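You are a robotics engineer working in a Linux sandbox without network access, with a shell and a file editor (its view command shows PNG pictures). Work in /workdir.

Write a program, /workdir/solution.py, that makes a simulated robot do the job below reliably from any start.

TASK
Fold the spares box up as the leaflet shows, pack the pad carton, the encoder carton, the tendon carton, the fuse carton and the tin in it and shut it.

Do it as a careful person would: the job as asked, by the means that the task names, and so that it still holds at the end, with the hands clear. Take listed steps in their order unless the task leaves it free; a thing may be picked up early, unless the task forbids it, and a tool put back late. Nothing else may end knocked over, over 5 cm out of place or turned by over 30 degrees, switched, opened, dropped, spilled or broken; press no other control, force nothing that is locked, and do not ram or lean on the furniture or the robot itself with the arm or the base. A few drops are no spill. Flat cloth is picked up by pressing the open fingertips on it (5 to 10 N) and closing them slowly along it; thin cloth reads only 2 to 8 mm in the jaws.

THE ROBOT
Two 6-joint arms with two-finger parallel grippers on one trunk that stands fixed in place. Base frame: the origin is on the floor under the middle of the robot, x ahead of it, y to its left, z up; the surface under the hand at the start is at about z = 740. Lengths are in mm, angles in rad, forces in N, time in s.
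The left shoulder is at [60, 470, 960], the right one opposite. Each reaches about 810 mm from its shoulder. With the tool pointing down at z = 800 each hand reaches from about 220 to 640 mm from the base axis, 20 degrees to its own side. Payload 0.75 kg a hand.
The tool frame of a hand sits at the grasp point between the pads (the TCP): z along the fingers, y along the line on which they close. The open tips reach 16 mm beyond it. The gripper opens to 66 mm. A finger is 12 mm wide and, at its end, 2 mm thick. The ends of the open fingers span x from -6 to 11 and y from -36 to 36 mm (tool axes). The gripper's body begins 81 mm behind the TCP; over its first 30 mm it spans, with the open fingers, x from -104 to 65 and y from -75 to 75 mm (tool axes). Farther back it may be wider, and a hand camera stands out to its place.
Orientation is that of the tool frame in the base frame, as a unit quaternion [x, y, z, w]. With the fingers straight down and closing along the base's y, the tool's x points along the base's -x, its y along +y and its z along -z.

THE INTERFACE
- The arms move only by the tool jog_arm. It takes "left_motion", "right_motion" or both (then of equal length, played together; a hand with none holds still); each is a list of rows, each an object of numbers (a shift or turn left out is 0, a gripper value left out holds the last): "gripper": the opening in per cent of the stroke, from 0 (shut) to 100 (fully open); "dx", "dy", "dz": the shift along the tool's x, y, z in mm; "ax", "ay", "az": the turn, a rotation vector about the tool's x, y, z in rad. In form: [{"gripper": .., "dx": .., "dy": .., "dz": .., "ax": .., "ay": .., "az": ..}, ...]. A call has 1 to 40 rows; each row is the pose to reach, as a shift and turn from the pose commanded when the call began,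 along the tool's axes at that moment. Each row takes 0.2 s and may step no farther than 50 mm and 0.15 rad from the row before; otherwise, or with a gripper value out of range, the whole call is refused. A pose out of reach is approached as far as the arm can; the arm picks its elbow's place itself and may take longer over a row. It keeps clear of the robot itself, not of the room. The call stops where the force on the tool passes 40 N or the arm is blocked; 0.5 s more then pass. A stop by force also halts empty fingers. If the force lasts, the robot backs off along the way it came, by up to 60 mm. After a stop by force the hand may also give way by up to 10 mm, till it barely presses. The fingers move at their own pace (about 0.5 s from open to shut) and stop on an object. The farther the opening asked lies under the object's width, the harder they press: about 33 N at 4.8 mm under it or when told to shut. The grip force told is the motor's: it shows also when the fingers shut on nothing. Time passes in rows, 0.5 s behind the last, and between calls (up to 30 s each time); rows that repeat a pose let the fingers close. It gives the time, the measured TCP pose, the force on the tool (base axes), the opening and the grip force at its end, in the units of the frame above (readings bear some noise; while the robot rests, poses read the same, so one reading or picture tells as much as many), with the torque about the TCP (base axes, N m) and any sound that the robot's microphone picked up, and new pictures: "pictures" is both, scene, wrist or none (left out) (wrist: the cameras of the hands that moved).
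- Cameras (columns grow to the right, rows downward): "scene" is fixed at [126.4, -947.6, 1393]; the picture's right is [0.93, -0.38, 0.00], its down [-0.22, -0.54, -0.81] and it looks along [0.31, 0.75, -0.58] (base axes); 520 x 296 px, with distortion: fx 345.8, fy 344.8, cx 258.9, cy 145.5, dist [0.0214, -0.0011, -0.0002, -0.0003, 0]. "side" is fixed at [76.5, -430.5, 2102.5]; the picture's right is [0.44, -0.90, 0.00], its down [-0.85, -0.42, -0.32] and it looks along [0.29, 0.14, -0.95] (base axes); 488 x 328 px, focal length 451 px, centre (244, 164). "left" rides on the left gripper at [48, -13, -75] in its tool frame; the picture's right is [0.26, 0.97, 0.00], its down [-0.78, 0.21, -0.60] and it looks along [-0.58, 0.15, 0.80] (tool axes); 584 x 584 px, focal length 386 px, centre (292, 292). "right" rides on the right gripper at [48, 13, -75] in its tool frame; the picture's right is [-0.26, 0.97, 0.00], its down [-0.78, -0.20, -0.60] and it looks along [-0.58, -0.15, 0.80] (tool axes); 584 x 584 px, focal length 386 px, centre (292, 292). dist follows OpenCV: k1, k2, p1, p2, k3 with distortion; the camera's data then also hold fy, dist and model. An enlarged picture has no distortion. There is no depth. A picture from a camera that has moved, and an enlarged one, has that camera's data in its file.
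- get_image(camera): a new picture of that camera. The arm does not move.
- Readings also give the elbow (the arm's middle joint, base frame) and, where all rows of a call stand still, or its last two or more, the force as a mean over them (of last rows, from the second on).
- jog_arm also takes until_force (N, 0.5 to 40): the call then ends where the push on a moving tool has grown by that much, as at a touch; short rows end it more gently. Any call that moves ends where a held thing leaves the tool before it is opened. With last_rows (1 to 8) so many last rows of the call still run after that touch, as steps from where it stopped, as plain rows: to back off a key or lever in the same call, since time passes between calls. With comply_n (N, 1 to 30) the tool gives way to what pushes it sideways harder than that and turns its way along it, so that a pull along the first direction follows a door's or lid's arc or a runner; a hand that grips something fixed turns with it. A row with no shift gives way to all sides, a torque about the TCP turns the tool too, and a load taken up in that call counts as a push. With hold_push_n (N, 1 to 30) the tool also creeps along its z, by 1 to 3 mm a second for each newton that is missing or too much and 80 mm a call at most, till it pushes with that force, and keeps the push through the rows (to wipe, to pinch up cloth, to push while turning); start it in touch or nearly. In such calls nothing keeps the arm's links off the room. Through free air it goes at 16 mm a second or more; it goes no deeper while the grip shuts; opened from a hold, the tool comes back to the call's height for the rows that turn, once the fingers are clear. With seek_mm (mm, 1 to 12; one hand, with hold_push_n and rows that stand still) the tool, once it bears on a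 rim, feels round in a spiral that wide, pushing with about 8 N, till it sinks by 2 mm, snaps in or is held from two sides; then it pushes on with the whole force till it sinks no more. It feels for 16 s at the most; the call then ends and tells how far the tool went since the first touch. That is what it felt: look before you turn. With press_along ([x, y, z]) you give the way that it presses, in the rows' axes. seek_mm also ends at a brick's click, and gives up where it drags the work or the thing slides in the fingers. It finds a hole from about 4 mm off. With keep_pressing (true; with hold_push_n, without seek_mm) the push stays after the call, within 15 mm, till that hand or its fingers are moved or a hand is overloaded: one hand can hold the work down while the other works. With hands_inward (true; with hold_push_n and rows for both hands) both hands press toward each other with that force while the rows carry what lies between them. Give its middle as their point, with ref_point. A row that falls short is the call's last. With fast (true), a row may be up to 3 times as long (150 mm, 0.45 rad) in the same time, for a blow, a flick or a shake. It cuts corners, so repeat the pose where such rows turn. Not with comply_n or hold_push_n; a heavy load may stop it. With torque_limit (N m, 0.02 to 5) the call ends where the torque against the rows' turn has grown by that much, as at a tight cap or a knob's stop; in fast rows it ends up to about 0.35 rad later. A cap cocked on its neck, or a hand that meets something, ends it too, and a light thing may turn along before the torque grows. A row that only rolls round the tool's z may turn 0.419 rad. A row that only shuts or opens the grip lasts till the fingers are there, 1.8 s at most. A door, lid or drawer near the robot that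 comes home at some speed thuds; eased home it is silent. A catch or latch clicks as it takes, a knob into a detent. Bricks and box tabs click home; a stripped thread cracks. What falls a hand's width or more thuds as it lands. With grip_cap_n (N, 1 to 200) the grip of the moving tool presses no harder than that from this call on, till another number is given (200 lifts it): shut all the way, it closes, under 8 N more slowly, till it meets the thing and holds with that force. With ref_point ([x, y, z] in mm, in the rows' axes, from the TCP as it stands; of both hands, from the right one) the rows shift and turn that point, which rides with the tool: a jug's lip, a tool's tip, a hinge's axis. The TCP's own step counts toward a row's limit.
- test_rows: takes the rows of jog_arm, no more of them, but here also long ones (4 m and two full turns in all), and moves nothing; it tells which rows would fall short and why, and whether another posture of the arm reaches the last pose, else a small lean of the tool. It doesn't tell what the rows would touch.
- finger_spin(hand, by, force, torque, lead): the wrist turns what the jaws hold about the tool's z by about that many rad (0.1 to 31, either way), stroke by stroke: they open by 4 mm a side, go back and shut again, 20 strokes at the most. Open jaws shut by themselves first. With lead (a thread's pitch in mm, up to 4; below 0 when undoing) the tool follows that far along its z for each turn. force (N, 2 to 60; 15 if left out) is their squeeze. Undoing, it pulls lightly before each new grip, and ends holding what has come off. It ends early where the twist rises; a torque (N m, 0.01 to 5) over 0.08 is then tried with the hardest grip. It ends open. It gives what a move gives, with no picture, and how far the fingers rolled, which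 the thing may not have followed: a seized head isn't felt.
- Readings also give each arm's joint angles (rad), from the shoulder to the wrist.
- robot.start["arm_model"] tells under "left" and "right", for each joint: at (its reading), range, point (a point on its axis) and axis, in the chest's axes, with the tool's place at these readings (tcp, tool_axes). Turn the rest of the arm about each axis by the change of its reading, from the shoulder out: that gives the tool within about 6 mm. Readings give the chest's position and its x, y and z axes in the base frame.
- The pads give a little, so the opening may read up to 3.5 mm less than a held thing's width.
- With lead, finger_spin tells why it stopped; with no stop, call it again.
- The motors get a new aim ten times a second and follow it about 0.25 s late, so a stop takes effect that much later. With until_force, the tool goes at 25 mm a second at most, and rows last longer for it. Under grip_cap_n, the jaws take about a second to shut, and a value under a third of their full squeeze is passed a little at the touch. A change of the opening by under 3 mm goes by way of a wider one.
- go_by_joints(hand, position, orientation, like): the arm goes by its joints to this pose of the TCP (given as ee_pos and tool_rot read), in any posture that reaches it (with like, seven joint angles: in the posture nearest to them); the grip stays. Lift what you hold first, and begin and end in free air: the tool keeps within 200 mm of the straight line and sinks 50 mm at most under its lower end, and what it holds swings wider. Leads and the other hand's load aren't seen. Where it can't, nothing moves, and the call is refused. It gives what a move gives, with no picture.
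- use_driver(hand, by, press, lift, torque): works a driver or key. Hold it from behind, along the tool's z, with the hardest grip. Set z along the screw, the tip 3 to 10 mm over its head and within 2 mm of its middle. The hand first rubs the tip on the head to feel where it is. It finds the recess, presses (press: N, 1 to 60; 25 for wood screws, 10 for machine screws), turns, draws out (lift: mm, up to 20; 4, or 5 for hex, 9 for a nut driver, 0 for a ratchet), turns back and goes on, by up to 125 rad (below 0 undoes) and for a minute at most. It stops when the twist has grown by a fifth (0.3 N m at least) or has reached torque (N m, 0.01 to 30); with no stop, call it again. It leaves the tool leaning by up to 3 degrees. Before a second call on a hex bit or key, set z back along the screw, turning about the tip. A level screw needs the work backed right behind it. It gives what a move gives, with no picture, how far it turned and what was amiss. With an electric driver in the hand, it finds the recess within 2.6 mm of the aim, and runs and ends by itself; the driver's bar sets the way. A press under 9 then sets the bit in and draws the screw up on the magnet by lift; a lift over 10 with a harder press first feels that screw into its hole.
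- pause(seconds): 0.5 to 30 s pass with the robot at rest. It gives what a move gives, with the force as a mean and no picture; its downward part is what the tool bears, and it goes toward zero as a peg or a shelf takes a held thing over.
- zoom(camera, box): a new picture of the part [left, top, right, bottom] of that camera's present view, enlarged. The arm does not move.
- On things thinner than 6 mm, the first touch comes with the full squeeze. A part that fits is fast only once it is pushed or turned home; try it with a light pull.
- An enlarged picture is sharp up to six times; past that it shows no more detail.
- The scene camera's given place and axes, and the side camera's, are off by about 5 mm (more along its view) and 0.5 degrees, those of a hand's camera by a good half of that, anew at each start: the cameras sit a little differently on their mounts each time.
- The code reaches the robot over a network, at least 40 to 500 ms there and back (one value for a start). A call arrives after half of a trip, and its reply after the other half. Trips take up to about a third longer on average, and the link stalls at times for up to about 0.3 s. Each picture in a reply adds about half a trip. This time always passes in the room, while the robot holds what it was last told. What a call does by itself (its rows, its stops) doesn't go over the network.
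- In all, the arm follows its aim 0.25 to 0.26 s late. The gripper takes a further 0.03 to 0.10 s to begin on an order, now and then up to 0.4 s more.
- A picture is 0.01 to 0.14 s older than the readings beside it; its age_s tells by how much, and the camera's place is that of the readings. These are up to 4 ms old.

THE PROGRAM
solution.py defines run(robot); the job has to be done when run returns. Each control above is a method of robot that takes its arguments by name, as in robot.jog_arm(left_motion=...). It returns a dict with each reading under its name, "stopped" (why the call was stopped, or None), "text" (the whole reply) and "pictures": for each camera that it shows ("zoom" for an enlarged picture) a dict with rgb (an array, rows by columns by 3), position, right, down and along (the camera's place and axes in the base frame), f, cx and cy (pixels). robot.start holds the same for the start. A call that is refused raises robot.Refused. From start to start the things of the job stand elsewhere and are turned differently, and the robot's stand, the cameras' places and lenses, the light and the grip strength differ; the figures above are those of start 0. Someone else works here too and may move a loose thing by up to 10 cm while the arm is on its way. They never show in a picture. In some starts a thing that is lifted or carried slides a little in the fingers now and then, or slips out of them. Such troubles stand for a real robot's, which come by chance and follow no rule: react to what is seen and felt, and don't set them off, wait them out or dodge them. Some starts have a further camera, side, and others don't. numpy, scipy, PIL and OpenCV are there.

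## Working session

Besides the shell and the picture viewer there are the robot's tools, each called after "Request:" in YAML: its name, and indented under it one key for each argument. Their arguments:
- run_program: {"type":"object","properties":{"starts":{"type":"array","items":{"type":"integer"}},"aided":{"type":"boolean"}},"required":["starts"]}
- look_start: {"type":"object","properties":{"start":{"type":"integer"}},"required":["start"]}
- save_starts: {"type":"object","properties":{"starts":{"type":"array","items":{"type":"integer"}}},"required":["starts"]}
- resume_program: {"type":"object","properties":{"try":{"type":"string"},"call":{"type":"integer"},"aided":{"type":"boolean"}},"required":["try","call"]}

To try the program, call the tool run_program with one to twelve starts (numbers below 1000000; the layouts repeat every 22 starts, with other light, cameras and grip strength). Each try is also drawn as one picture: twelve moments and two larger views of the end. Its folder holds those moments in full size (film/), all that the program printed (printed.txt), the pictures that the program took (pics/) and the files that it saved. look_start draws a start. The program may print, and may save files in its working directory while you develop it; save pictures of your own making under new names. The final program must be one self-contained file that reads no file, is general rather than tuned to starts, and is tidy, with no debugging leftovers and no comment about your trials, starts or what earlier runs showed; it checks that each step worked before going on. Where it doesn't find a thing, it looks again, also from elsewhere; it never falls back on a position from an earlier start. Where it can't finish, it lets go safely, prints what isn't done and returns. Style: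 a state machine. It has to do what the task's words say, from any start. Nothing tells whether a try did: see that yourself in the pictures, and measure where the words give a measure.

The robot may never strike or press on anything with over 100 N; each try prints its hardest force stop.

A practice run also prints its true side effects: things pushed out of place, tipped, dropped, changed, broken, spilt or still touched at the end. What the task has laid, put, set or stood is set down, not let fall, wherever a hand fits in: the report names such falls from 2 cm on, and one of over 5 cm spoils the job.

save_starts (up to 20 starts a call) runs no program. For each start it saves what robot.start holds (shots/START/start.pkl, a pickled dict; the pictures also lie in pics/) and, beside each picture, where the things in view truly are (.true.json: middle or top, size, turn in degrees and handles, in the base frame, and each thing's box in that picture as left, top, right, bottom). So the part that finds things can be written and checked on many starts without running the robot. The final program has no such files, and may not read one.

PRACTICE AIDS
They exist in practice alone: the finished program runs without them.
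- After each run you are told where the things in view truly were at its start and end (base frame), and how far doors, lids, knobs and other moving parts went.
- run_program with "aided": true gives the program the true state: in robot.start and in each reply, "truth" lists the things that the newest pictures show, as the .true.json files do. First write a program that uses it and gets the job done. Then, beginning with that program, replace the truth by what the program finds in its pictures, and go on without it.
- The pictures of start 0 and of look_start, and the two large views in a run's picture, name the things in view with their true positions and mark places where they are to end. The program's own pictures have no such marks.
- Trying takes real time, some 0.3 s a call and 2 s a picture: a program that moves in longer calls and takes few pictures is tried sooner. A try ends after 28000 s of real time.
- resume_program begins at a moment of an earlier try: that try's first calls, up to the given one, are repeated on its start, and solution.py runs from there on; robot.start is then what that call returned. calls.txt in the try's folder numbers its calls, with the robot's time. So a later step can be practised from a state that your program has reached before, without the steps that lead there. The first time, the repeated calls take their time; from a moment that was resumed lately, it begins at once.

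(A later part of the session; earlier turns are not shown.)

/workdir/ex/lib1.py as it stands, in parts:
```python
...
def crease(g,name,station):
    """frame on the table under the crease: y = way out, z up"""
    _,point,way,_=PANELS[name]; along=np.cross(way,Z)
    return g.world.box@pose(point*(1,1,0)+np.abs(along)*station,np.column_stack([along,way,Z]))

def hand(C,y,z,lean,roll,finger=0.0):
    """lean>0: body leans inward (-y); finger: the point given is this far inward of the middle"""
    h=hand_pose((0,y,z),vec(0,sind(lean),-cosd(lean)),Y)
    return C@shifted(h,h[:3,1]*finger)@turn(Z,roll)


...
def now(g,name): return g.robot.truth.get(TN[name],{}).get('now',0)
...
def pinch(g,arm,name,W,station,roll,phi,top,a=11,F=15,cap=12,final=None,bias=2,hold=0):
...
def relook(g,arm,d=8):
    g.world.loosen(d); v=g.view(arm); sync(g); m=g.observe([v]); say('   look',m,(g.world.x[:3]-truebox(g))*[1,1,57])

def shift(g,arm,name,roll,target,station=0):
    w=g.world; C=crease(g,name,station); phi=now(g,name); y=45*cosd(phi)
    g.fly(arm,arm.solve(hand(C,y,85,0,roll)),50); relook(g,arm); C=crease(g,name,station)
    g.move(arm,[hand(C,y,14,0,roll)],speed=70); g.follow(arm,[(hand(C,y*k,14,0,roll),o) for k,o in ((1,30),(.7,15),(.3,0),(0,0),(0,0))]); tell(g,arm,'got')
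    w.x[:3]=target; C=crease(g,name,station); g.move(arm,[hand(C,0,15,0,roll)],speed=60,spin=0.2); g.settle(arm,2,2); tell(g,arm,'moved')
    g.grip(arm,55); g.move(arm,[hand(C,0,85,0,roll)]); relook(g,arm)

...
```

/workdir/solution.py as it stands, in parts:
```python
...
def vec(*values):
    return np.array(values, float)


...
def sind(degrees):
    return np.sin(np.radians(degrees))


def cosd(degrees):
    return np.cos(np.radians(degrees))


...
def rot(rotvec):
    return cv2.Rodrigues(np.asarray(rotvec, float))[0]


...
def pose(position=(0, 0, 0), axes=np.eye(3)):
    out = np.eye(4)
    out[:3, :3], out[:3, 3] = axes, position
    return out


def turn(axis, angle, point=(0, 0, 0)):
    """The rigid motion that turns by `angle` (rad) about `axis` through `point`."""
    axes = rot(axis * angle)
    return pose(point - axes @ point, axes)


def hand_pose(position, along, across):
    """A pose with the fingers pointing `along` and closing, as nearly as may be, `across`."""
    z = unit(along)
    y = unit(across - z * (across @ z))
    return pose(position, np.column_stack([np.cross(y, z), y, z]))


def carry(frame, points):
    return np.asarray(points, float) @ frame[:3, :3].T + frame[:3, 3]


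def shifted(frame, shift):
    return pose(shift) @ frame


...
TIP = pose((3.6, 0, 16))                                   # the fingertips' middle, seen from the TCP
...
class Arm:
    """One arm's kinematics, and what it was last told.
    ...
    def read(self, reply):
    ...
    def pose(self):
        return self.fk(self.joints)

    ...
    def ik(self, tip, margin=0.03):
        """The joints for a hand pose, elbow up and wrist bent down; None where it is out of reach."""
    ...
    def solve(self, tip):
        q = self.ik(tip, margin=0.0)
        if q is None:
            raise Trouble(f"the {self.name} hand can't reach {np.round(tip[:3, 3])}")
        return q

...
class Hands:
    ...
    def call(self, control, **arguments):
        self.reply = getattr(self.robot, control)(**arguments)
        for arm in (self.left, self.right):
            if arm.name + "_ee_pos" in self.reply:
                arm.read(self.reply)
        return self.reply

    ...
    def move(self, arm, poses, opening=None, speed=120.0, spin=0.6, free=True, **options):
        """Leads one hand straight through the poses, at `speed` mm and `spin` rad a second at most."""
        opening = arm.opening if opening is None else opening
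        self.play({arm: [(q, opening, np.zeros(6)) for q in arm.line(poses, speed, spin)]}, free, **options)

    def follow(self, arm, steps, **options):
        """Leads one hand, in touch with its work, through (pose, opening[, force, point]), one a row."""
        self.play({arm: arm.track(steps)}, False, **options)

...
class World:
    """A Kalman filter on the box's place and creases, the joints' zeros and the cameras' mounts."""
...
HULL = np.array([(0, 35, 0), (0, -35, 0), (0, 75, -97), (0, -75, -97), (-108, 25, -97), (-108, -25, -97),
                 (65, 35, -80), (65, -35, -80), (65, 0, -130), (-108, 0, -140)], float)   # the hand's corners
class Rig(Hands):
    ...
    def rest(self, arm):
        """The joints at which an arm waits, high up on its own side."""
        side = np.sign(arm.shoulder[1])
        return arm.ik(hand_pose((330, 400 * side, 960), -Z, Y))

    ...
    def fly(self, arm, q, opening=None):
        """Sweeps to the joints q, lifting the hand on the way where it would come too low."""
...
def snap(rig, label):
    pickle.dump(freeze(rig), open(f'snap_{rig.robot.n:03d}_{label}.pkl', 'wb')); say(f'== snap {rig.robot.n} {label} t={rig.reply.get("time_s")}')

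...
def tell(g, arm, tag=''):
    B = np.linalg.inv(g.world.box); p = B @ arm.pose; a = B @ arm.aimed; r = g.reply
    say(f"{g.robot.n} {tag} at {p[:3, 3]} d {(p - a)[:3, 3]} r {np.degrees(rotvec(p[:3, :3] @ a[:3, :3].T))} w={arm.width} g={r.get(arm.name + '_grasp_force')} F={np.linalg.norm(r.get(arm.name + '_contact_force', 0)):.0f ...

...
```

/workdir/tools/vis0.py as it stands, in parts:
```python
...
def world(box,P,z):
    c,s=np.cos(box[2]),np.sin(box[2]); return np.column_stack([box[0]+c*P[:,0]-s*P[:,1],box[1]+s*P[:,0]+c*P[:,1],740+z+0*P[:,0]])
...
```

View /workdir/out/a.png

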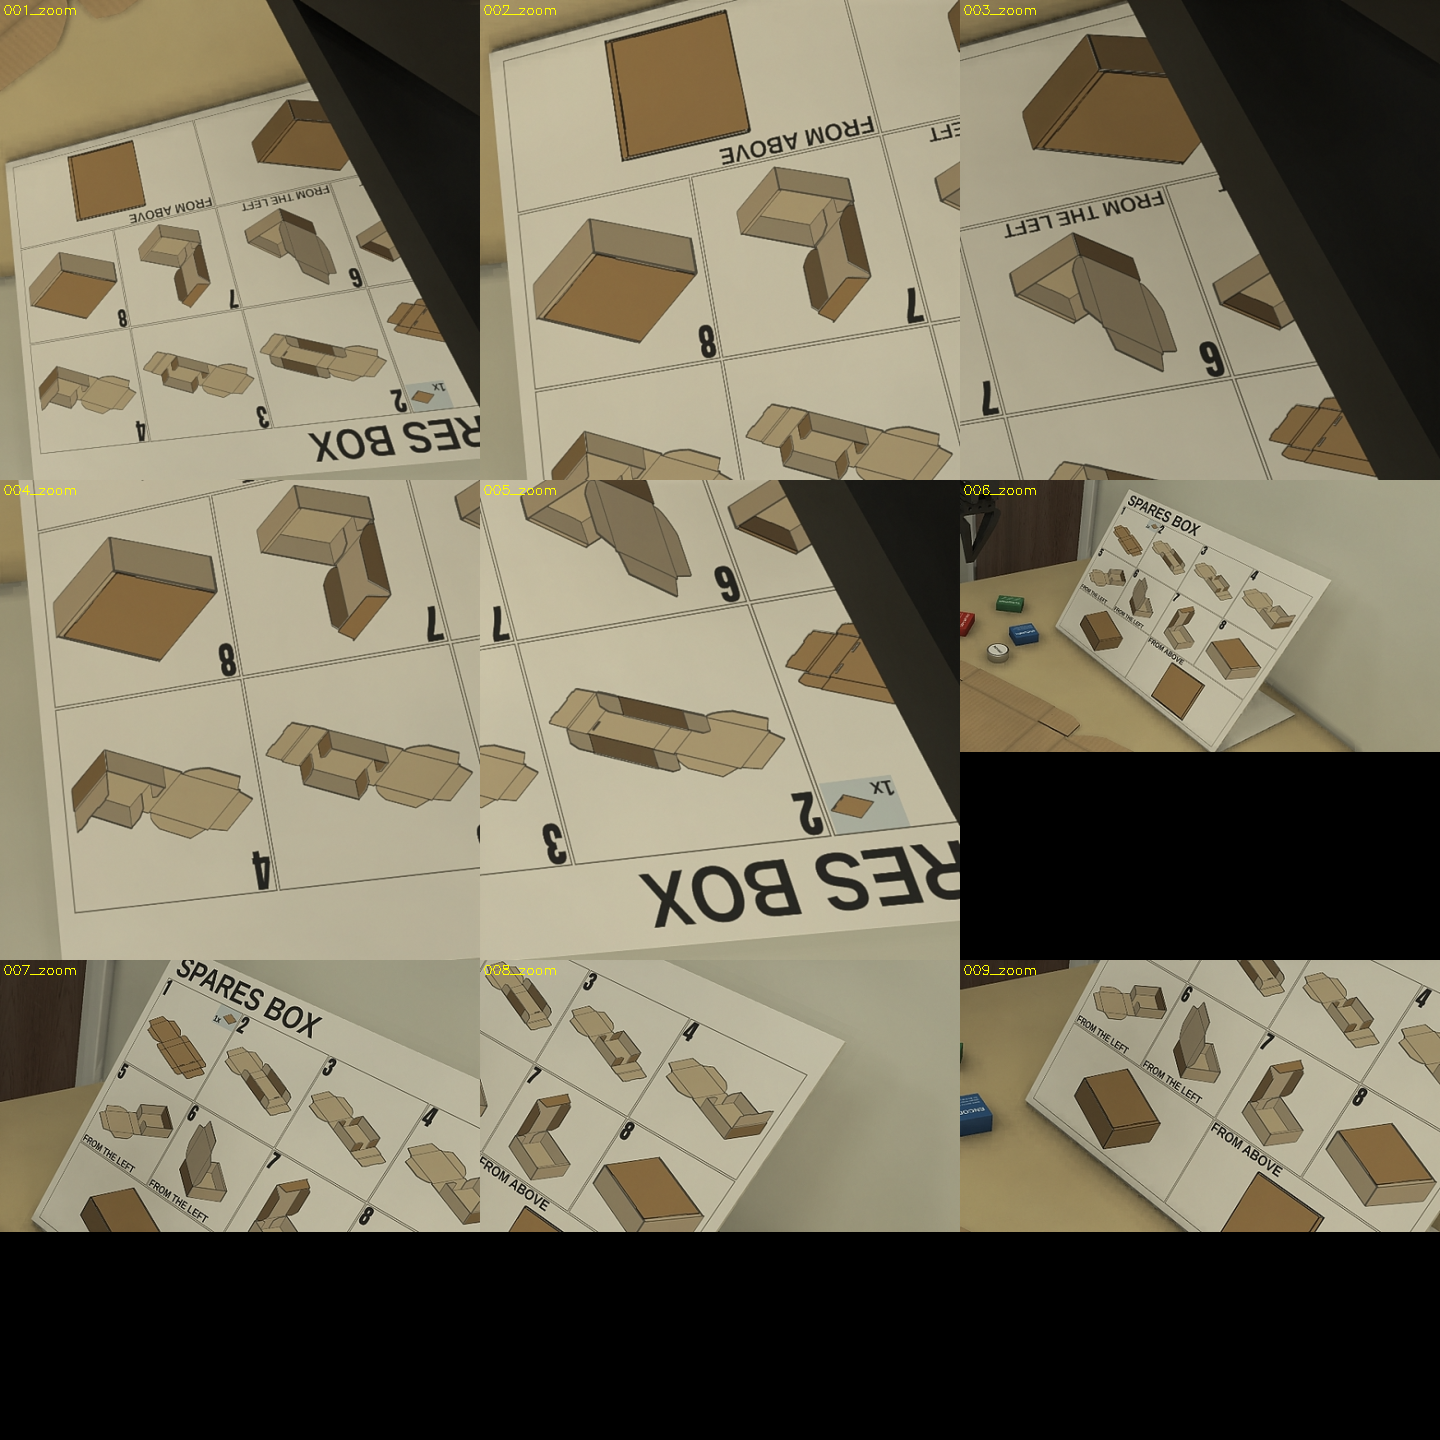

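```bash
cd /workdir && cat >> ex/lib1.py <<'EOF'

def over(g,arm,name,W,station,roll,phi,top,a=None,r=24,F=13,hold=3):
    """one finger pins the parent, the other pushes the raised panel over"""
    w=g.world; C=crease(g,name,station); a=a or W-5
    def S(t,o,cmd=None,f=F,z=0):
        return (hand(C,-a,2.5+z+2*max(0,sind(t)),t,roll,o/2),o if cmd is None else cmd,-Z*f,carry(C,(0,-a,2.5)))
    def state(f,t):
        d=vec(cosd(f),sind(f)); n=vec(sind(f),-cosd(f)); root=vec(a,-1.25-2*sind(t))+1.25*n; c=vec(cosd(t),sind(t)); up=vec(-sind(t),cosd(t))
        edge=root+W*d; k=-(root@up)/(d@up) if d@up>0.05 else W
        return max(edge@c-0.087*max(0,edge@up),(root+np.clip(k,0,W)*d)@c)
    def tilt(f):
        p=vec(a+r*cosd(f)+1.25*sind(f),-2+r*sind(f)-1.25*cosd(f)); return np.degrees(np.arctan2(p[1],p[0]))
    t0=max([t for t in np.arange(0,tilt(100),1.) if state(phi,t)<60]+[0]); 
    g.fly(arm,arm.solve(S(t0,66,z=80)[0]),66); relook(g,arm,3); C=crease(g,name,station)
    g.move(arm,[S(t0,66,z=55)[0],S(t0,66,z=10)[0]],speed=70)
    g.follow(arm,[S(t0,66,z=z,f=f) for z,f in ((6,0),(3,0),(1,0),(0,F/3),(0,F*2/3),(0,F))]); tell(g,arm,'down t0=%.0f need %.0f'%(t0,state(phi,t0)))
    fs=np.linspace(phi,top,20); ts=[t0+(tilt(f)-t0)*min(1,i/12) for i,f in enumerate(fs)]
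    steps=[S(t,state(f,t)) for f,t in zip(fs,ts)]
    g.follow(arm,steps[:10]); tell(g,arm,'%.0f'%fs[9]); g.follow(arm,steps[10:]+steps[-1:]*int(hold*5)); tell(g,arm,'%.0f t=%.0f o=%.0f'%(top,ts[-1],steps[-1][1]))
    g.follow(arm,steps[::-2]+[S(t0,66),S(t0,66,f=F/2),S(t0,66,f=0,z=3)]); g.move(arm,[S(t0,66,z=80)[0]]); tell(g,arm,'up')
    return now(g,name)

def lean_pose(B,point,toward,lean,roll=0):
    """fingers leaning `lean` degrees with the body toward `toward`; roll 0: camera below"""
    along=-Z*cosd(lean)-toward*sind(lean)
    return B@hand_pose(vec(*point),along,np.cross(along,toward*cosd(lean)-Z*sind(lean)))@turn(Z,roll)

def hold(g,arm,point,toward,lean,roll=0,F=11,opening=0):
    T=lean_pose(g.world.box,(*point,2.5+5*sind(lean)),toward,lean,roll); p=T[:3,3]
    g.fly(arm,arm.solve(shifted(T,Z*85)),opening); g.move(arm,[shifted(T,Z*10)],speed=90)
    g.follow(arm,[(shifted(T,Z*z),opening,-Z*f,p) for z,f in ((6,0),(3,0),(1,0),(0,F/3),(0,F*2/3),(0,F))]); tell(g,arm,'hold')

def unhold(g,arm):
    T=arm.pose; g.follow(arm,[(shifted(T,Z*z),arm.opening,-Z*f,T[:3,3]) for z,f in ((0,5),(1,0),(4,0))]); g.move(arm,[shifted(T,Z*85)])

def sweep(g,arm,s,e,roll,top=145,lean=20,rho=42,z=27):
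    w=g.world
    def S(al,z=z):
        u=81.4-rho*sind(al)-1.25*max(0,-cosd(al)); v=83.2+rho*cosd(al)+6; o=min(66,np.interp(al,[90,125],[103,83])-u) if al>90 else 66
        return lean_pose(w.box,(s*(u+o/2),e*v,z),e*Y,lean,roll),o
    g.fly(arm,arm.solve(S(-45,85)[0]),66); relook(g,arm,3)
    g.move(arm,[S(-45)[0]],speed=90)
    g.follow(arm,[S(al) for al in np.linspace(-45,90,14)]); tell(g,arm,'90')
    g.follow(arm,[S(al) for al in np.linspace(95,top,9)]+[S(top)]*15); tell(g,arm,'top')
    g.follow(arm,[S(al) for al in np.linspace(top,65,8)]); g.move(arm,[S(65,90)[0]]); tell(g,arm,'up')
EOF
cat > ex/p9.py <<'EOF'
def experiment(g):
    L,R,w=g.left,g.right,g.world
    g.call('get_image',camera='right')
    over(g,R,('side',1),51.1,0,np.pi,76.7,148); over(g,R,('side',-1),51.1,0,0,72.5,148); snap(g,'over')
    shift(g,R,('side',-1),0,(360,-135,np.radians(15))); snap(g,'shifted')
    pinch(g,R,'inner',49.1,0,np.pi,0,44,a=10,hold=3); snap(g,'lip')
    g.fly(R,g.rest(R)); hold(g,L,(0,55),Y,20)
    for s in (1,-1): sweep(g,R,s,-1,0)
    snap(g,'back')
EOF
cat > /tmp/chk.py <<'EOF'
import sys,pickle,glob; sys.path.insert(0,'/workdir')
exec(open('/workdir/solution.py').read())
st=pickle.load(open('/workdir/runs/029_start14/snap_141_sides.pkl','rb'))
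L=Arm(st['start'],'left'); R=Arm(st['start'],'right'); print(L.hand,L.upper,L.fore,L.limits)
class G: pass
g=G(); g.world=World(); g.world.x[:3]=(360,-135,np.radians(15)); B=g.world.box
def q(arm,T):
    q=arm.ik(T); return None if q is None else np.degrees(q)
for roll in (0,np.pi):
    print('roll',roll)
    C=crease(g,'inner',0); print(' inner R',q(R,hand(C,-10,2,0,roll,33)),q(R,hand(C,-10,2,44,roll,25)),'L',q(L,hand(C,20,2,0,roll)))
    print(' holdL',q(L,lean_pose(B,(0,55,4),Y,20,roll)),' holdR',q(R,lean_pose(B,(0,-40,4),-Y,15,roll)))
    for s in (1,-1):
        for e,arm in ((1,L),(-1,R)): print(' ear',s,e,[q(arm,lean_pose(B,(s*u,e*v,27),e*Y,20,roll)) for u,v in ((144,119),(69,55))])
    C=crease(g,'front',0); print(' front L',[q(L,hand(C,-3,z,t,roll)) for z,t in ((20,0),(85,0),(50,-45))])
EOF
./b ex/p9.py 029 141 && python3 /tmp/chk.py
```

```text
990 lines
199.7250359869789 305.7976291602012 300.074990627343 [[-3.1  3.1]
 [-1.8  1.2]
 [ 0.   3.1]
 [-3.1  3.1]
 [-1.8  2.2]
 [-3.1  3.1]]
roll 0
 inner R [62.4 57.2 55.4  0.  67.5 47.4] [ 48.2  43.9  93.5  70.3  38.1 -23.3] L [59.6 47.8 74.4 -0.  57.8 74.6]
 holdL [ 61.1  56.2  59.4   6.7  45.2 -17.8]  holdR [ 37.2  32.5 106.9  23.4  37.1 -86.1]
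 ear 1 1 [array([ 44.6,  52.7,  61.7,  13.3,  49. , -37.6]), array([ 54.4,  59.1,  48.7,   8.6,  53.6, -24.6])]
 ear 1 -1 [array([ 21.2,  47.7,  71.6,  23. ,  60.5, -95.2]), array([ 30.1,  37.5,  92. ,  26.3,  48.2, -92.2])]
 ear -1 1 [array([76.3, 39.2, 88.6, -0.8, 32.2,  1.9]), array([68.2, 51.1, 64.9,  3.3, 44.2, -8.8])]
 ear -1 -1 [array([  28.6,   10.8,  144.7,   46.3,   27.4, -118.4]), array([ 36.4,  20.8, 125.1,  37. ,  32. , -99.9])]
 front L [array([61.7, 66.4, 33.2, -0. , 80.4, 76.7]), array([61.7, 63.1, 27.2, -0. , 89.6, 76.7]), array([57.2, 39.2, 95.9, 84.1, 12.6, -6.7])]
roll 3.141592653589793
 inner R [  62.9   56.    57.7    0.    66.3 -132.1] [ 48.7  43.1  95.2  71.7  37.5 155.4] L [  60.4   47.5   75.    -0.    57.5 -104.6]
 holdL [ 60.9  55.   62.3   7.   43.4 161.6]  holdR [ 36.3  32.5 107.6  23.7  36.8  92.6]
 ear 1 1 [array([ 44.2,  51.7,  64.2,  13.7,  47.6, 141.5]), array([ 54.1,  57.6,  52.3,   8.9,  51.7, 154.7])]
 ear 1 -1 [array([20.4, 47.9, 71.9, 23.1, 60.4, 83.9]), array([29.3, 37.6, 92.5, 26.5, 48. , 86.7])]
 ear -1 1 [None, array([ 68.1,  50. ,  67.6,   3.5,  42.6, 170.9])]
 ear -1 -1 [array([ 27.1,  11.2, 145. ,  46.8,  27.3,  59.4]), array([ 35.3,  20.9, 125.7,  37.5,  31.8,  78.3])]
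 front L [array([  62.4,   65.6,   34.8,   -0. ,   79.6, -102.6]), array([  62.4,   62.1,   29.3,   -0. ,   88.6, -102.6]), array([ 58.1,  38.9,  96.5,  85.9,  11.9, 172. ])]
```

```bash
cd /workdir && sed -i "s/pinch(g,R,'inner',49.1,0,np.pi/pinch(g,R,'inner',49.1,0,0/" ex/p9.py && ./b ex/p9.py 029 141
```

```text
990 lines
```

Request:
resume_program:
  try: "029_start14"
  call: 141
  aided: true

```text
start 14: the program ran to its end; ended at 259 s after 6 calls; force stops 1, the hardest at 40 N; side effects: spares box is still touched; picture: runs/030_start14/film.png
truly, at the start (base frame, mm): spares box middle [352.0, -164.0, 741.0], turned -176.0 degrees; pad carton middle [352.0, 107.0, 749.0], turned 105.0 degrees; spares box inside top [352.0, -166.0, 743.0], turned -176.0 degrees; encoder carton middle [333.0, 206.0, 750.0], turned 29.0 degrees; tendon carton middle [562.0, 183.0, 749.0], turned -138.0 degrees; fuse carton middle [433.0, 133.0, 749.0], turned 119.0 degrees; tin middle [636.0, 120.0, 749.0], turned 178.0 degrees; spares box right side middle [245.0, -172.0, 741.0], turned to -0.0 degrees (shut 90.0, open 0.0); spares box front wall middle [343.0, -52.0, 741.0], turned to -0.0 degrees (shut 90.0, open 0.0); spares box right front ear middle [237.0, -60.0, 741.0], turned to -0.0 degrees (shut 90.0, open 0.0); spares box wall top middle [341.0, -23.0, 741.0], turned to -0.0 degrees (shut 90.0, open 0.0); spares box back wall middle [361.0, -276.0, 741.0], turned to -0.0 degrees (shut 90.0, open 0.0); spares box left side middle [459.0, -155.0, 741.0], turned to -0.0 degrees (shut 90.0, open 0.0); spares box inner wall middle [339.0, 5.0, 741.0], turned to -0.0 degrees (shut 90.0, open 0.0); spares box right back ear middle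 [254.0, -284.0, 741.0], turned to 0.0 degrees (shut 90.0, open 0.0); spares box left front ear middle [450.0, -43.0, 741.0], turned to -0.0 degrees (shut 90.0, open 0.0)
truly, at the end (base frame, mm): spares box middle [381.0, -151.0, 741.0], turned -179.0 degrees; pad carton middle [352.0, 107.0, 749.0], turned 105.0 degrees; spares box inside top [381.0, -153.0, 743.0], turned -179.0 degrees; encoder carton middle [333.0, 206.0, 750.0], turned 29.0 degrees; tendon carton middle [562.0, 183.0, 749.0], turned -138.0 degrees; fuse carton middle [433.0, 133.0, 749.0], turned 119.0 degrees; tin middle [636.0, 120.0, 749.0], turned 178.0 degrees; spares box left side middle [468.0, -150.0, 766.0], turned to 76.9 degrees (shut 90.0, open 0.0); spares box left front ear middle [467.0, -38.0, 766.0], turned to -0.5 degrees (shut 90.0, open 0.0); spares box left back ear middle [470.0, -262.0, 766.0], turned to -0.6 degrees (shut 90.0, open 0.0); spares box front wall middle [380.0, -39.0, 742.0], turned to 0.2 degrees (shut 90.0, open 0.0); spares box back wall middle [382.0, -263.0, 742.0], turned to 0.0 degrees (shut 90.0, open 0.0); spares box right side middle [292.0, -152.0, 766.0], turned to 72.5 degrees (shut 90.0, open 0.0); spares box wall top middle [379.0, -10.0, 742.0], turned to -0.0 degrees (shut 90.0, open 0.0); spares box inner wall middle [379.0, 19.0, 742.0], turned to -0.0 degrees (shut 90.0, open 0.0); spares box right front ear middle [291.0, -40.0, 766.0], turned to 0.1 degrees (shut 90.0, open 0.0)
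truly, parts that move: spares box right side turns from 90 (shut) to 0 (open) degrees: -0 at the start, -0 to 89.7 on the way, 72.5 at the end; spares box front wall turns from 90 (shut) to 0 (open) degrees: -0 at the start, -0 to 0.3 on the way, 0.2 at the end; spares box right front ear turns from 90 (shut) to 0 (open) degrees: -0 at the start, -0 to 0.1 on the way, 0.1 at the end; spares box wall top turns from 90 (shut) to 0 (open) degrees: -0 at the start, -0 to -0 on the way, -0 at the end; spares box back wall turns from 90 (shut) to 0 (open) degrees: -0 at the start, -0.3 to 0.1 on the way, 0 at the end; spares box left side turns from 90 (shut) to 0 (open) degrees: -0 at the start, -0 to 134.7 on the way, 76.9 at the end; spares box inner wall turns from 90 (shut) to 0 (open) degrees: -0 at the start, -0 to -0 on the way, -0 at the end; spares box right back ear turns from 90 (shut) to 0 (open) degrees: 0 at the start, -0.1 to 0 on the way, -0.1 at the end
```

```bash
cd /workdir && cat runs/030*/say.txt | sed 's/np.int64//g'
```

```text
   look ((92), (95)) [ 4.1  2.1 -0.2]
146 down t0=5 need 59 at [67.5 -1.6  6.5] d [-0.6 -1.6  0.9] r [ 0.  -0.2  0.4] w=65.9 g=0.0 F=29 | left side=76.6 left back ear=-0.6 right side=72.5 | box [380.0, -151.0, 741.0] -179.0 tilt 0
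  STOP 147 stopped in row 2 (right hand): the force on the tool passed its limit at 40 N (the readings are from after the stop); the commanded pose is now the measured one
.pi,76.7,148); over(g,R,('side',-1),51.1,0,0,72.5,148); snap(g,'over')
  File "solution.py", line 953, in over
    g.follow(arm,steps[:10]); tell(g,arm,'%.0f'%fs[9]); g.follow(arm,steps[10:]+steps[-1:]*int(hold*5)); tell(g,arm,'%.0f t=%.0f o=%.0f'%(top,ts[-1],steps[-1][1]))
  File "solution.py", line 311, in follow
    self.play({arm: arm.track(steps)}, False, **options)
  File "solution.py", line 297, in play
    raise Trouble(reply["stopped"] or next(l for l in reply["text"].split("\n") if "out of reach" in l))
<run_path>.Trouble: stopped in row 2 (right hand): the force on the tool passed its limit at 40 N (the readings are from after the stop); the commanded pose is now the measured one

== snap 147 end t=258.9
```

```bash
cd /workdir && cat tools/rl.py; python3 - <<'EOF'
import pickle,numpy as np
np.set_printoptions(suppress=True,precision=1,linewidth=200)
for n,name,kw,r,st,x in pickle.load(open('/workdir/runs/030_start14/log.pkl','rb')):
    if 'right_ee_pos' in r: print(n,name,kw,r['right_ee_pos'],r['right_contact_force'],r['right_ft_torque'],r['right_grip_width'],r['right_grasp_force'],st['right']['drive'],st['right']['told'][:3,3] if st['right']['told'] is not None else None)
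print(r['text'])
EOF
```

```text
import pickle,sys,glob,numpy as np
from scipy.spatial.transform import Rotation as R
run=glob.glob(f'/workdir/runs/{sys.argv[1]}*')[0]; h=sys.argv[2]; lo=int(sys.argv[3]) if len(sys.argv)>3 else 0; hi=int(sys.argv[4]) if len(sys.argv)>4 else 999
for n,name,kw,r,S,x in pickle.load(open(run+'/log.pkl','rb')):
    if not lo<=n<=hi or h+'_ee_pos' not in r: continue
    m=R.from_quat(r[h+'_tool_rot']).as_matrix(); t=r.get('truth') or []
    print(n,r['time_s'],{k[:8]:v for k,v in kw.items()},(np.array(r[h+'_ee_pos'])+16*m[:,2]).round(1),'tilt %.1f'%np.degrees(np.arcsin(m[2,1])),'w',r[h+'_grip_width'],'g',r[h+'_grasp_force'],r[h+'_contact_force'],[(a['name'][11:],a['now']) for a in t if 'now' in a and abs(a['now'])>.45],[a['centre'] for a in t if a['name']=='spares box'])
143 jog_arm {'right_motion': 2} [446.7, -147.3, 838.2] [12.7, 10.5, -4.0] [-0.1, 0.23, -0.04] 66.0 0.1 [ 1. -1.  1. -1. -1.  1.] [ 449.8 -144.3  855.4]
145 jog_arm {'right_motion': 6} [447.4, -148.6, 767.2] [-1.3, -1.6, 3.6] [-0.14, 0.24, -0.07] 66.0 0.1 [ 0.1  1.   1.  -1.  -1.   1. ] [ 449.7 -147.5  770.5]
146 jog_arm {'right_motion': 6} [447.9, -148.8, 759.7] [0.4, 0.5, 29.4] [0.07, 1.02, -0.02] 65.9 0.0 [ 0.1  1.   1.  -1.  -1.   1. ] [ 440.5 -155.7  742. ]
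147 jog_arm {'right_motion': 10} [445.8, -148.0, 759.6] [2.3, 1.0, 1.5] [-0.14, 0.38, -0.05] 61.4 0.1 [ 1. -1.  1. -1. -1.  1.] [ 419.8 -156.   746.5]
time_s: 258.9
left_ee_pos: [331.9, 406.6, 981.5]
left_tool_rot: [0.008, 1.0, 0.029, 0.007]
left_contact_force: [-0.4, 0.2, -1.0]
left_ft_torque: [0.0, -0.03, 0.0]
left_grip_width: 66.3
left_grasp_force: 0.1
left_joint angles: [0.272, -0.223, 0.0, 2.082, -0.063, 1.286, 0.272]
left_elbow: [52.1, 470.5, 1267.1]
right_ee_pos: [445.8, -148.0, 759.6]
right_tool_rot: [0.727, -0.684, 0.046, -0.022]
right_contact_force: [2.3, 1.0, 1.5]
right_ft_torque: [-0.14, 0.38, -0.05]
right_grip_width: 61.4
right_grasp_force: 0.1
right_joint angles: [0.73, 0.761, 0.0, 1.443, -0.115, 0.888, -0.833]
right_elbow: [245.5, -301.0, 1134.3]
right joints allow a turn about the tool's z of: [3.84, -2.094]
chest position: [-0.2, 0.1, 960.1]
chest axes: [[1.0, 0.0, 0.0001], [0.0, 1.0, 0.0], [-0.0001, 0.0, 1.0]]
stops so far: 1, the hardest at 40 N
stopped in row 2 (right hand): the force on the tool passed its limit at 40 N (the readings are from after the stop); the commanded pose is now the measured one
```

```bash
cd /workdir && python3 - <<'EOF'
s=open('ex/lib1.py').read()
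a=s.index('def over('); b=s.index('def lean_pose')
s=s[:a]+'''def over(g,arm,name,W,station,roll,phi,top,a=None,r=24,F=6,hold=3):
    """one finger pins the parent, the other pushes the raised panel over"""
    w=g.world; C=crease(g,name,station); a=a or W-5
    def S(t,o,f=F,z=0,b=0):
        return (hand(C,-a,2.5+z+2*max(0,sind(t)),t,roll,o/2),o,-Z*(f+b),carry(C,(0,-a+o*cosd(t)*b/(f+b+1e-6),2.5)))
    def state(f,t):
        d=vec(cosd(f),sind(f)); n=vec(sind(f),-cosd(f)); root=vec(a,-1.25-2*sind(t))+1.25*n; c=vec(cosd(t),sind(t)); up=vec(-sind(t),cosd(t))
        edge=root+W*d; k=-(root@up)/(d@up) if d@up>0.05 else W
        return max(edge@c-0.087*max(0,edge@up),(root+np.clip(k,0,W)*d)@c)
    def tilt(f):
        p=vec(a+r*cosd(f)+1.25*sind(f),-2+r*sind(f)-1.25*cosd(f)); return np.degrees(np.arctan2(p[1],p[0]))
    t0=max([t for t in np.arange(0,tilt(100),1.) if state(phi,t)<60]+[0]); 
    g.fly(arm,arm.solve(S(t0,66,z=80)[0]),66); relook(g,arm,3); C=crease(g,name,station)
    g.move(arm,[S(t0,66,z=55)[0],S(t0,66,z=10)[0]],speed=70)
    g.follow(arm,[S(t0,66,z=z,f=f) for z,f in ((6,0),(3,0),(1,0),(0,F/2),(0,F))]); tell(g,arm,'down t0=%.0f need %.0f'%(t0,state(phi,t0)))
    fs=np.linspace(phi,top,14); ts=[t0+(tilt(f)-t0)*min(1,i/9) for i,f in enumerate(fs)]
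    steps=[S(t0,62.5)]+[S(t,state(f,t),b=max(0,-cosd(f))*5) for f,t in zip(fs,ts)]
    g.follow(arm,steps[:8]); tell(g,arm,'%.0f'%fs[6]); g.follow(arm,steps[8:]+steps[-1:]*int(hold*5)); tell(g,arm,'%.0f t=%.0f o=%.0f'%(top,ts[-1],steps[-1][1]))
    g.follow(arm,[S(ts[-1],steps[-1][1],f=F/2),S(ts[-1],steps[-1][1],f=0,z=3)]+[S(t,state(f,t)+2,f=0,z=6) for f,t in zip(fs[::-2],ts[::-2])]+[S(t0,66,f=0,z=8)]); g.move(arm,[S(t0,66,z=80)[0]]); tell(g,arm,'up')
    return now(g,name)

'''+s[b:]
open('ex/lib1.py','w').write(s)
EOF
./b ex/p9.py 029 141
```

```text
990 lines
```

Request:
resume_program:
  try: "029_start14"
  call: 141
  aided: true

```text
start 14: the program ran to its end; ended at 364 s after 55 calls; force stops 0; side effects: spares box is still touched; picture: runs/031_start14/film.png
truly, at the start (base frame, mm): spares box middle [352.0, -164.0, 741.0], turned -176.0 degrees; pad carton middle [352.0, 107.0, 749.0], turned 105.0 degrees; spares box inside top [352.0, -166.0, 743.0], turned -176.0 degrees; encoder carton middle [333.0, 206.0, 750.0], turned 29.0 degrees; tendon carton middle [562.0, 183.0, 749.0], turned -138.0 degrees; fuse carton middle [433.0, 133.0, 749.0], turned 119.0 degrees; tin middle [636.0, 120.0, 749.0], turned 178.0 degrees; spares box right side middle [245.0, -172.0, 741.0], turned to -0.0 degrees (shut 90.0, open 0.0); spares box front wall middle [343.0, -52.0, 741.0], turned to -0.0 degrees (shut 90.0, open 0.0); spares box right front ear middle [237.0, -60.0, 741.0], turned to -0.0 degrees (shut 90.0, open 0.0); spares box wall top middle [341.0, -23.0, 741.0], turned to -0.0 degrees (shut 90.0, open 0.0); spares box back wall middle [361.0, -276.0, 741.0], turned to -0.0 degrees (shut 90.0, open 0.0); spares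 box left side middle [459.0, -155.0, 741.0], turned to -0.0 degrees (shut 90.0, open 0.0); spares box inner wall middle [339.0, 5.0, 741.0], turned to -0.0 degrees (shut 90.0, open 0.0); spares box right back ear middle [254.0, -284.0, 741.0], turned to 0.0 degrees (shut 90.0, open 0.0); spares box left front ear middle [450.0, -43.0, 741.0], turned to -0.0 degrees (shut 90.0, open 0.0)
truly, at the end (base frame, mm): spares box middle [347.0, -139.0, 741.0], turned -170.0 degrees; pad carton middle [352.0, 107.0, 749.0], turned 105.0 degrees; spares box inside top [348.0, -141.0, 743.0], turned -170.0 degrees; encoder carton middle [333.0, 206.0, 750.0], turned 29.0 degrees; tendon carton middle [562.0, 183.0, 749.0], turned -138.0 degrees; fuse carton middle [433.0, 133.0, 749.0], turned 119.0 degrees; tin middle [636.0, 120.0, 749.0], turned 178.0 degrees; spares box front wall middle [328.0, -28.0, 742.0], turned to 0.9 degrees (shut 90.0, open 0.0); spares box wall top middle [323.0, 0.0, 742.0], turned to 0.5 degrees (shut 90.0, open 0.0); spares box left front ear middle [412.0, -14.0, 767.0], turned to -1.5 degrees (shut 90.0, open 0.0); spares box right back ear middle [280.0, -264.0, 766.0], turned to 1.3 degrees (shut 90.0, open 0.0); spares box left side middle [431.0, -125.0, 767.0], turned to 83.2 degrees (shut 90.0, open 0.0); spares box inner wall middle [319.0, 27.0, 751.0], turned to 18.5 degrees (shut 90.0, open 0.0); spares box right front ear middle [241.0, -44.0, 766.0], turned to -0.1 degrees (shut 90.0, open 0.0); spares box back wall middle [367.0, -250.0, 741.0], turned to 0.0 degrees (shut 90.0, open 0.0); spares box right side middle [260.0, -154.0, 766.0], turned to 73.3 degrees (shut 90.0, open 0.0)
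truly, parts that move: spares box right side turns from 90 (shut) to 0 (open) degrees: -0 at the start, -0 to 106.9 on the way, 73.3 at the end; spares box front wall turns from 90 (shut) to 0 (open) degrees: -0 at the start, -0.2 to 1.9 on the way, 0.9 at the end; spares box right front ear turns from 90 (shut) to 0 (open) degrees: -0 at the start, -0.1 to 0.1 on the way, -0.1 at the end; spares box wall top turns from 90 (shut) to 0 (open) degrees: -0 at the start, -0 to 10.1 on the way, 0.5 at the end; spares box back wall turns from 90 (shut) to 0 (open) degrees: -0 at the start, -7.9 to 0.3 on the way, 0 at the end; spares box left side turns from 90 (shut) to 0 (open) degrees: -0 at the start, -0 to 143.4 on the way, 83.2 at the end; spares box inner wall turns from 90 (shut) to 0 (open) degrees: -0 at the start, -0 to 42.1 on the way, 18.5 at the end; spares box right back ear turns from 90 (shut) to 0 (open) degrees: 0 at the start, -5 to 4.2 on the way, 1.3 at the end
```

```bash
cd /workdir && cat runs/031*/say.txt | sed 's/np.int64//g'
```

```text
   look ((95), (95)) [ 4.1  2.2 -0.2]
146 down t0=5 need 59 at [67.3 -1.1  6.5] d [-0.9 -1.1  0.9] r [-0.1 -0.   0.3] w=66.0 g=0.0 F=21 | left side=76.6 left back ear=-0.6 right side=72.5 | box [380.0, -151.0, 741.0] -179.0 tilt 0
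147 110 at [56.7 -0.9 11.5] d [ 0.8 -0.9  0.6] r [-0.1  0.2 -0.3] w=44.1 g=0.7 F=18 | left side=112.9 left back ear=-0.6 right side=72.5 | box [382.0, -151.0, 741.0] -179.0 tilt 0
148 148 t=24 o=29 at [50.1 -1.7 11.1] d [ 1.7 -1.7  1.9] r [ 0.  -0.1  0.3] w=30.4 g=4.4 F=22 | left side=143.4 left front ear=-14.6 left back ear=-14.8 right side=72.5 | box [382.0, -151.0, 741.0] -179.0 tilt 0
150 up at [70.5 -0.9 85.9] d [ 2.3 -0.9  0.4] r [ 0.2 -0.1 -0. ] w=65.6 g=0.0 F=7 | left side=83.3 left front ear=-0.9 left back ear=-1.1 right side=72.4 | box [360.0, -152.0, 741.0] -177.0 tilt 0
   look ((25), (93)) [24.1  0.9 -2.8]
154 down t0=1 need 59 at [-67.5  -2.3   3.6] d [ 0.8 -2.3  0.5] r [ 0.1 -0.1 -0.4] w=65.5 g=0.0 F=18 | right side=67.2 left side=83.2 left front ear=-0.9 left back ear=-1.1 | box [359.0, -152.0, 741.0] -177.0 tilt 0
155 107 at [-58.6  -3.   10.4] d [-2.2 -3.  -0.1] r [ 0.1 -0.4  0.3] w=43.6 g=0.2 F=21 | right side=67.2 left side=83.1 left front ear=-0.9 left back ear=-1.1 | box [355.0, -153.0, 741.0] -177.0 tilt 0
156 148 t=24 o=29 at [-52.4  -3.2   9.4] d [-4.  -3.2  0.2] r [-0.4  0.5  0.1] w=26.6 g=0.0 F=24 | right side=67.2 left side=83.0 left front ear=-0.9 left back ear=-1.1 | box [353.0, -153.0, 741.0] -177.0 tilt 0
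158 up at [-67.2   2.3  84.3] d [1.1 2.3 1.2] r [ 0.4 -0.2  0.3] w=66.0 g=0.1 F=7 | right side=67.2 left side=83.0 left front ear=-0.9 left back ear=-1.1 | box [355.0, -152.0, 741.0] -177.0 tilt 0
== snap 158 over t=285.3
   look ((92), (98)) [ 4.2 -0.4  0.1]
162 got at [-82.5   3.1  13.1] d [-1.1  3.1 -0.9] r [-0.1 -0.1  0.3] w=2.0 g=30.5 F=10 | right side=90.1 left side=82.8 left front ear=-0.9 | box [354.0, -148.0, 742.0] -176.0 tilt 0
163 moved at [-80.6   0.1  14.6] d [ 0.8  0.1 -0.4] r [ 0.1 -0.  -0.4] w=2.0 g=31.6 F=6 | right side=89.6 left side=82.8 left front ear=-0.9 | box [357.0, -135.0, 743.0] -165.0 tilt 1
   look ((64), (97)) [6.5 1.2 0.4]
== snap 166 shifted t=None
173 shut at [  1.  165.4   0.9] d [1.  1.4 0.1] r [ 0.6 -0.4 -0. ] w=56.8 g=8.2 F=20 | wall top=1.0 left front ear=-0.9 left side=82.8 right side=73.2 left back ear=-1.1 | box [357.0, -134.0, 742.0] -165.0 tilt 0
174 15 at [ -0.4 161.9   9.5] d [-0.4 -2.4 -0.7] r [-0.6 -0.3  0.4] w=55.9 g=9.5 F=28 | inner wall=9.9 wall top=9.9 left front ear=-0.9 left side=82.8 right side=73.2 left back ear=-1.1 | box [358.0, -136.0, 741.0] -165.0 tilt 0
175 44 at [ -0.7 154.2  21. ] d [-0.7 -2.3 -1.8] r [-0.7 -0.5  0. ] w=49.5 g=3.6 F=24 | inner wall=39.5 wall top=10.1 left front ear=-0.9 left side=82.8 right side=73.2 left back ear=-1.1 | box [358.0, -139.0, 742.0] -165.0 tilt 0
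176 held at [ -0.7 153.9  20.9] d [-0.7 -2.6 -1.9] r [-0.6 -0.5 -0.1] w=49.5 g=3.7 F=23 | inner wall=42.1 wall top=7.8 left front ear=-0.9 left side=82.8 right side=73.2 left back ear=-1.1 | box [358.0, -139.0, 742.0] -165.0 tilt 0
178 up at [  0.4 170.2  79.3] d [0.4 0.2 1.8] r [ 0.3 -0.3 -0. ] w=65.8 g=0.1 F=18 | inner wall=18.5 left front ear=-0.9 left side=82.7 right side=73.2 left back ear=-1.1 | box [357.0, -141.0, 742.0] -165.0 tilt 0
== snap 178 lip t=318.1
182 hold at [-1.  55.2  3.8] d [-1.   0.2 -0.4] r [ 0.1 -0.2 -0. ] w=0.0 g=24.2 F=19 | left front ear=-0.9 left side=82.7 inner wall=18.5 right side=73.2 left back ear=-1.1 | box [357.0, -141.0, 741.0] -165.0 tilt 0
   look ((97), (87)) [4.1 4.3 0.6]
186 90 at [  85.7 -124.5   32. ] d [ 13.3 -35.3   5. ] r [-0.9 -1.9 -2. ] w=65.3 g=0.1 F=14 | left back ear=24.1 front wall=1.9 left front ear=-1.1 left side=110.2 inner wall=18.5 back wall=-7.9 left lid wing=0.7 | box [354.0, -140.0, 744.0] -167.0 tilt 2
187 top at [ 86.5 -90.5  34.3] d [ 16.8 -35.7   7.3] r [-0.8 -1.5 -2.2] w=26.7 g=0.0 F=18 | left back ear=18.6 front wall=1.5 left front ear=-1.5 left side=103.4 inner wall=18.5 back wall=-3.0 right side=73.1 | box [353.0, -139.0, 742.0] -167.0 tilt 1
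189 up at [  77.4 -107.7   92.1] d [ 1.  -0.7  2.1] r [ 0.  -0.3 -0.5] w=65.7 g=0.0 F=7 | front wall=0.8 left front ear=-1.5 left back ear=6.7 left side=83.4 inner wall=18.5 right side=73.0 | box [344.0, -140.0, 741.0] -171.0 tilt 0
   look ((33), (194)) [12.5  2.1  5.7]
193 90 at [-73.5 -91.5  26. ] d [-1.1 -2.3 -1. ] r [-0.1  0.   0.2] w=65.7 g=0.2 F=9 | right back ear=4.2 front wall=0.8 left front ear=-1.5 left side=83.2 inner wall=18.5 right side=79.3 | box [344.0, -140.0, 741.0] -171.0 tilt 0
194 top at [-74.7 -57.6  24.9] d [-5.1 -2.8 -2.1] r [-0.4  0.6 -0.2] w=26.6 g=1.0 F=5 | front wall=1.0 right side=106.9 left front ear=-1.5 left side=83.2 inner wall=18.5 | box [347.0, -139.0, 741.0] -171.0 tilt 0
196 up at [ -76.  -108.2   91.4] d [ 0.3 -1.2  1.4] r [ 0.1 -0.9 -0.2] w=65.6 g=0.0 F=8 | front wall=0.9 left front ear=-1.5 right back ear=1.3 left side=83.2 inner wall=18.5 right side=73.3 | box [347.0, -139.0, 741.0] -170.0 tilt 0
== snap 196 back t=364.3
== snap 196 end t=364.3
```

```bash
cd /workdir
cat > /tmp/chk.py <<'EOF'
import sys,pickle,glob; sys.path.insert(0,'/workdir')
exec(open('/workdir/solution.py').read())
st=pickle.load(open('/workdir/runs/029_start14/snap_141_sides.pkl','rb'))
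L=Arm(st['start'],'left'); R=Arm(st['start'],'right')
def span(arm,T): return np.linalg.norm(carry(T,-TIP[:3,3]-Z*arm.hand)-arm.shoulder)
def H(B,s,e,f,pitch,roll,z=30,r=45):
    T=hand_pose((81.4*s,(83.2+r)*e,z),vec(0,e*sind(pitch),-cosd(pitch)),X)@turn(Z,roll)
    return B@turn(Z,np.radians(f)*s*e,vec(81.4*s,83.2*e,0))@T
for x,y,yaw in ((360,-90,10),(360,-70,0),(370,-80,10),(350,-100,0),(350,-80,-10),(380,-70,15),(380,-60,25),(360,-110,10)):
    B=pose((x,y,740),rot(Z*np.radians(yaw))); out=[]
    for s,e,arm in ((1,1,L),(-1,1,L),(1,-1,R),(-1,-1,R)):
        best=None
        for pitch in (0,5,10,15,20):
            for roll in (0,np.pi):
                Ts=[H(B,s,e,f,pitch,roll) for f in np.linspace(0,148,9)]+[H(B,s,e,f,pitch,roll,85) for f in (0,88)]
                qs=[arm.ik(T) for T in Ts]
                if any(q is None for q in qs) or np.abs(np.diff(np.array(qs[:9])[:,5])).max()>1: continue
                sp=max(span(arm,T) for T in Ts); xm=min(carry(T,HULL)[:,0].min() for T in Ts)
                far=max((carry(np.linalg.inv(B)@T,HULL)[:,1]*-e).max() for T in Ts)
                c=max(sp-570,0)+max(190-xm,0)+pitch*0.3+0.3*far
                if best is None or c<best[0]: best=(c,f'p{pitch} r{roll:.0f} sp{sp:.0f} x{xm:.0f} far{far:.0f} q5 {np.degrees(qs[0][5]):.0f}..{np.degrees(qs[8][5]):.0f}')
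        out.append(best and best[1])
    print(x,y,yaw,out)
EOF
python3 /tmp/chk.py
```

```text
360 -90 10 ['p10 r0 sp594 x325 far16 q5 -28..118', 'p5 r0 sp555 x185 far23 q5 -13..-161', 'p10 r3 sp507 x354 far16 q5 -57..81', 'p20 r0 sp391 x222 far26 q5 145..-37']
360 -70 0 ['p10 r0 sp598 x340 far16 q5 -39..107', 'p10 r0 sp514 x193 far16 q5 -24..-173', 'p10 r3 sp499 x340 far16 q5 -46..92', 'p20 r0 sp412 x204 far26 q5 155..-6']
370 -80 10 ['p10 r0 sp592 x335 far16 q5 -29..117', 'p10 r0 sp535 x190 far16 q5 -13..-160', 'p10 r3 sp521 x364 far16 q5 -57..81', 'p20 r0 sp405 x232 far26 q5 144..-36']
350 -100 0 [None, 'p5 r0 sp553 x193 far23 q5 -23..-171', 'p10 r3 sp473 x330 far16 q5 -48..89', 'p20 r0 sp382 x194 far26 q5 155..-10']
350 -80 -10 [None, 'p20 r3 sp532 x212 far26 q5 149..-7', 'p10 r3 sp465 x315 far16 q5 -36..100', 'p5 r3 sp400 x175 far23 q5 -21..-169']
380 -70 15 ['p10 r0 sp582 x336 far16 q5 -25..120', 'p10 r0 sp535 x195 far16 q5 -9..-155', 'p10 r3 sp545 x379 far16 q5 -63..78', 'p20 r0 sp418 x254 far26 q5 139..-45']
380 -60 25 ['p10 r0 sp557 x317 far16 q5 -15..129', 'p5 r0 sp552 x188 far23 q5 2..-146', 'p10 r3 sp570 x388 far16 q5 -72..71', 'p20 r0 sp427 x268 far26 q5 129..-60']
360 -110 10 [None, 'p5 r0 sp574 x185 far23 q5 -12..-160', 'p10 r3 sp495 x354 far16 q5 -59..79', 'p20 r0 sp376 x222 far26 q5 144..-44']
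```

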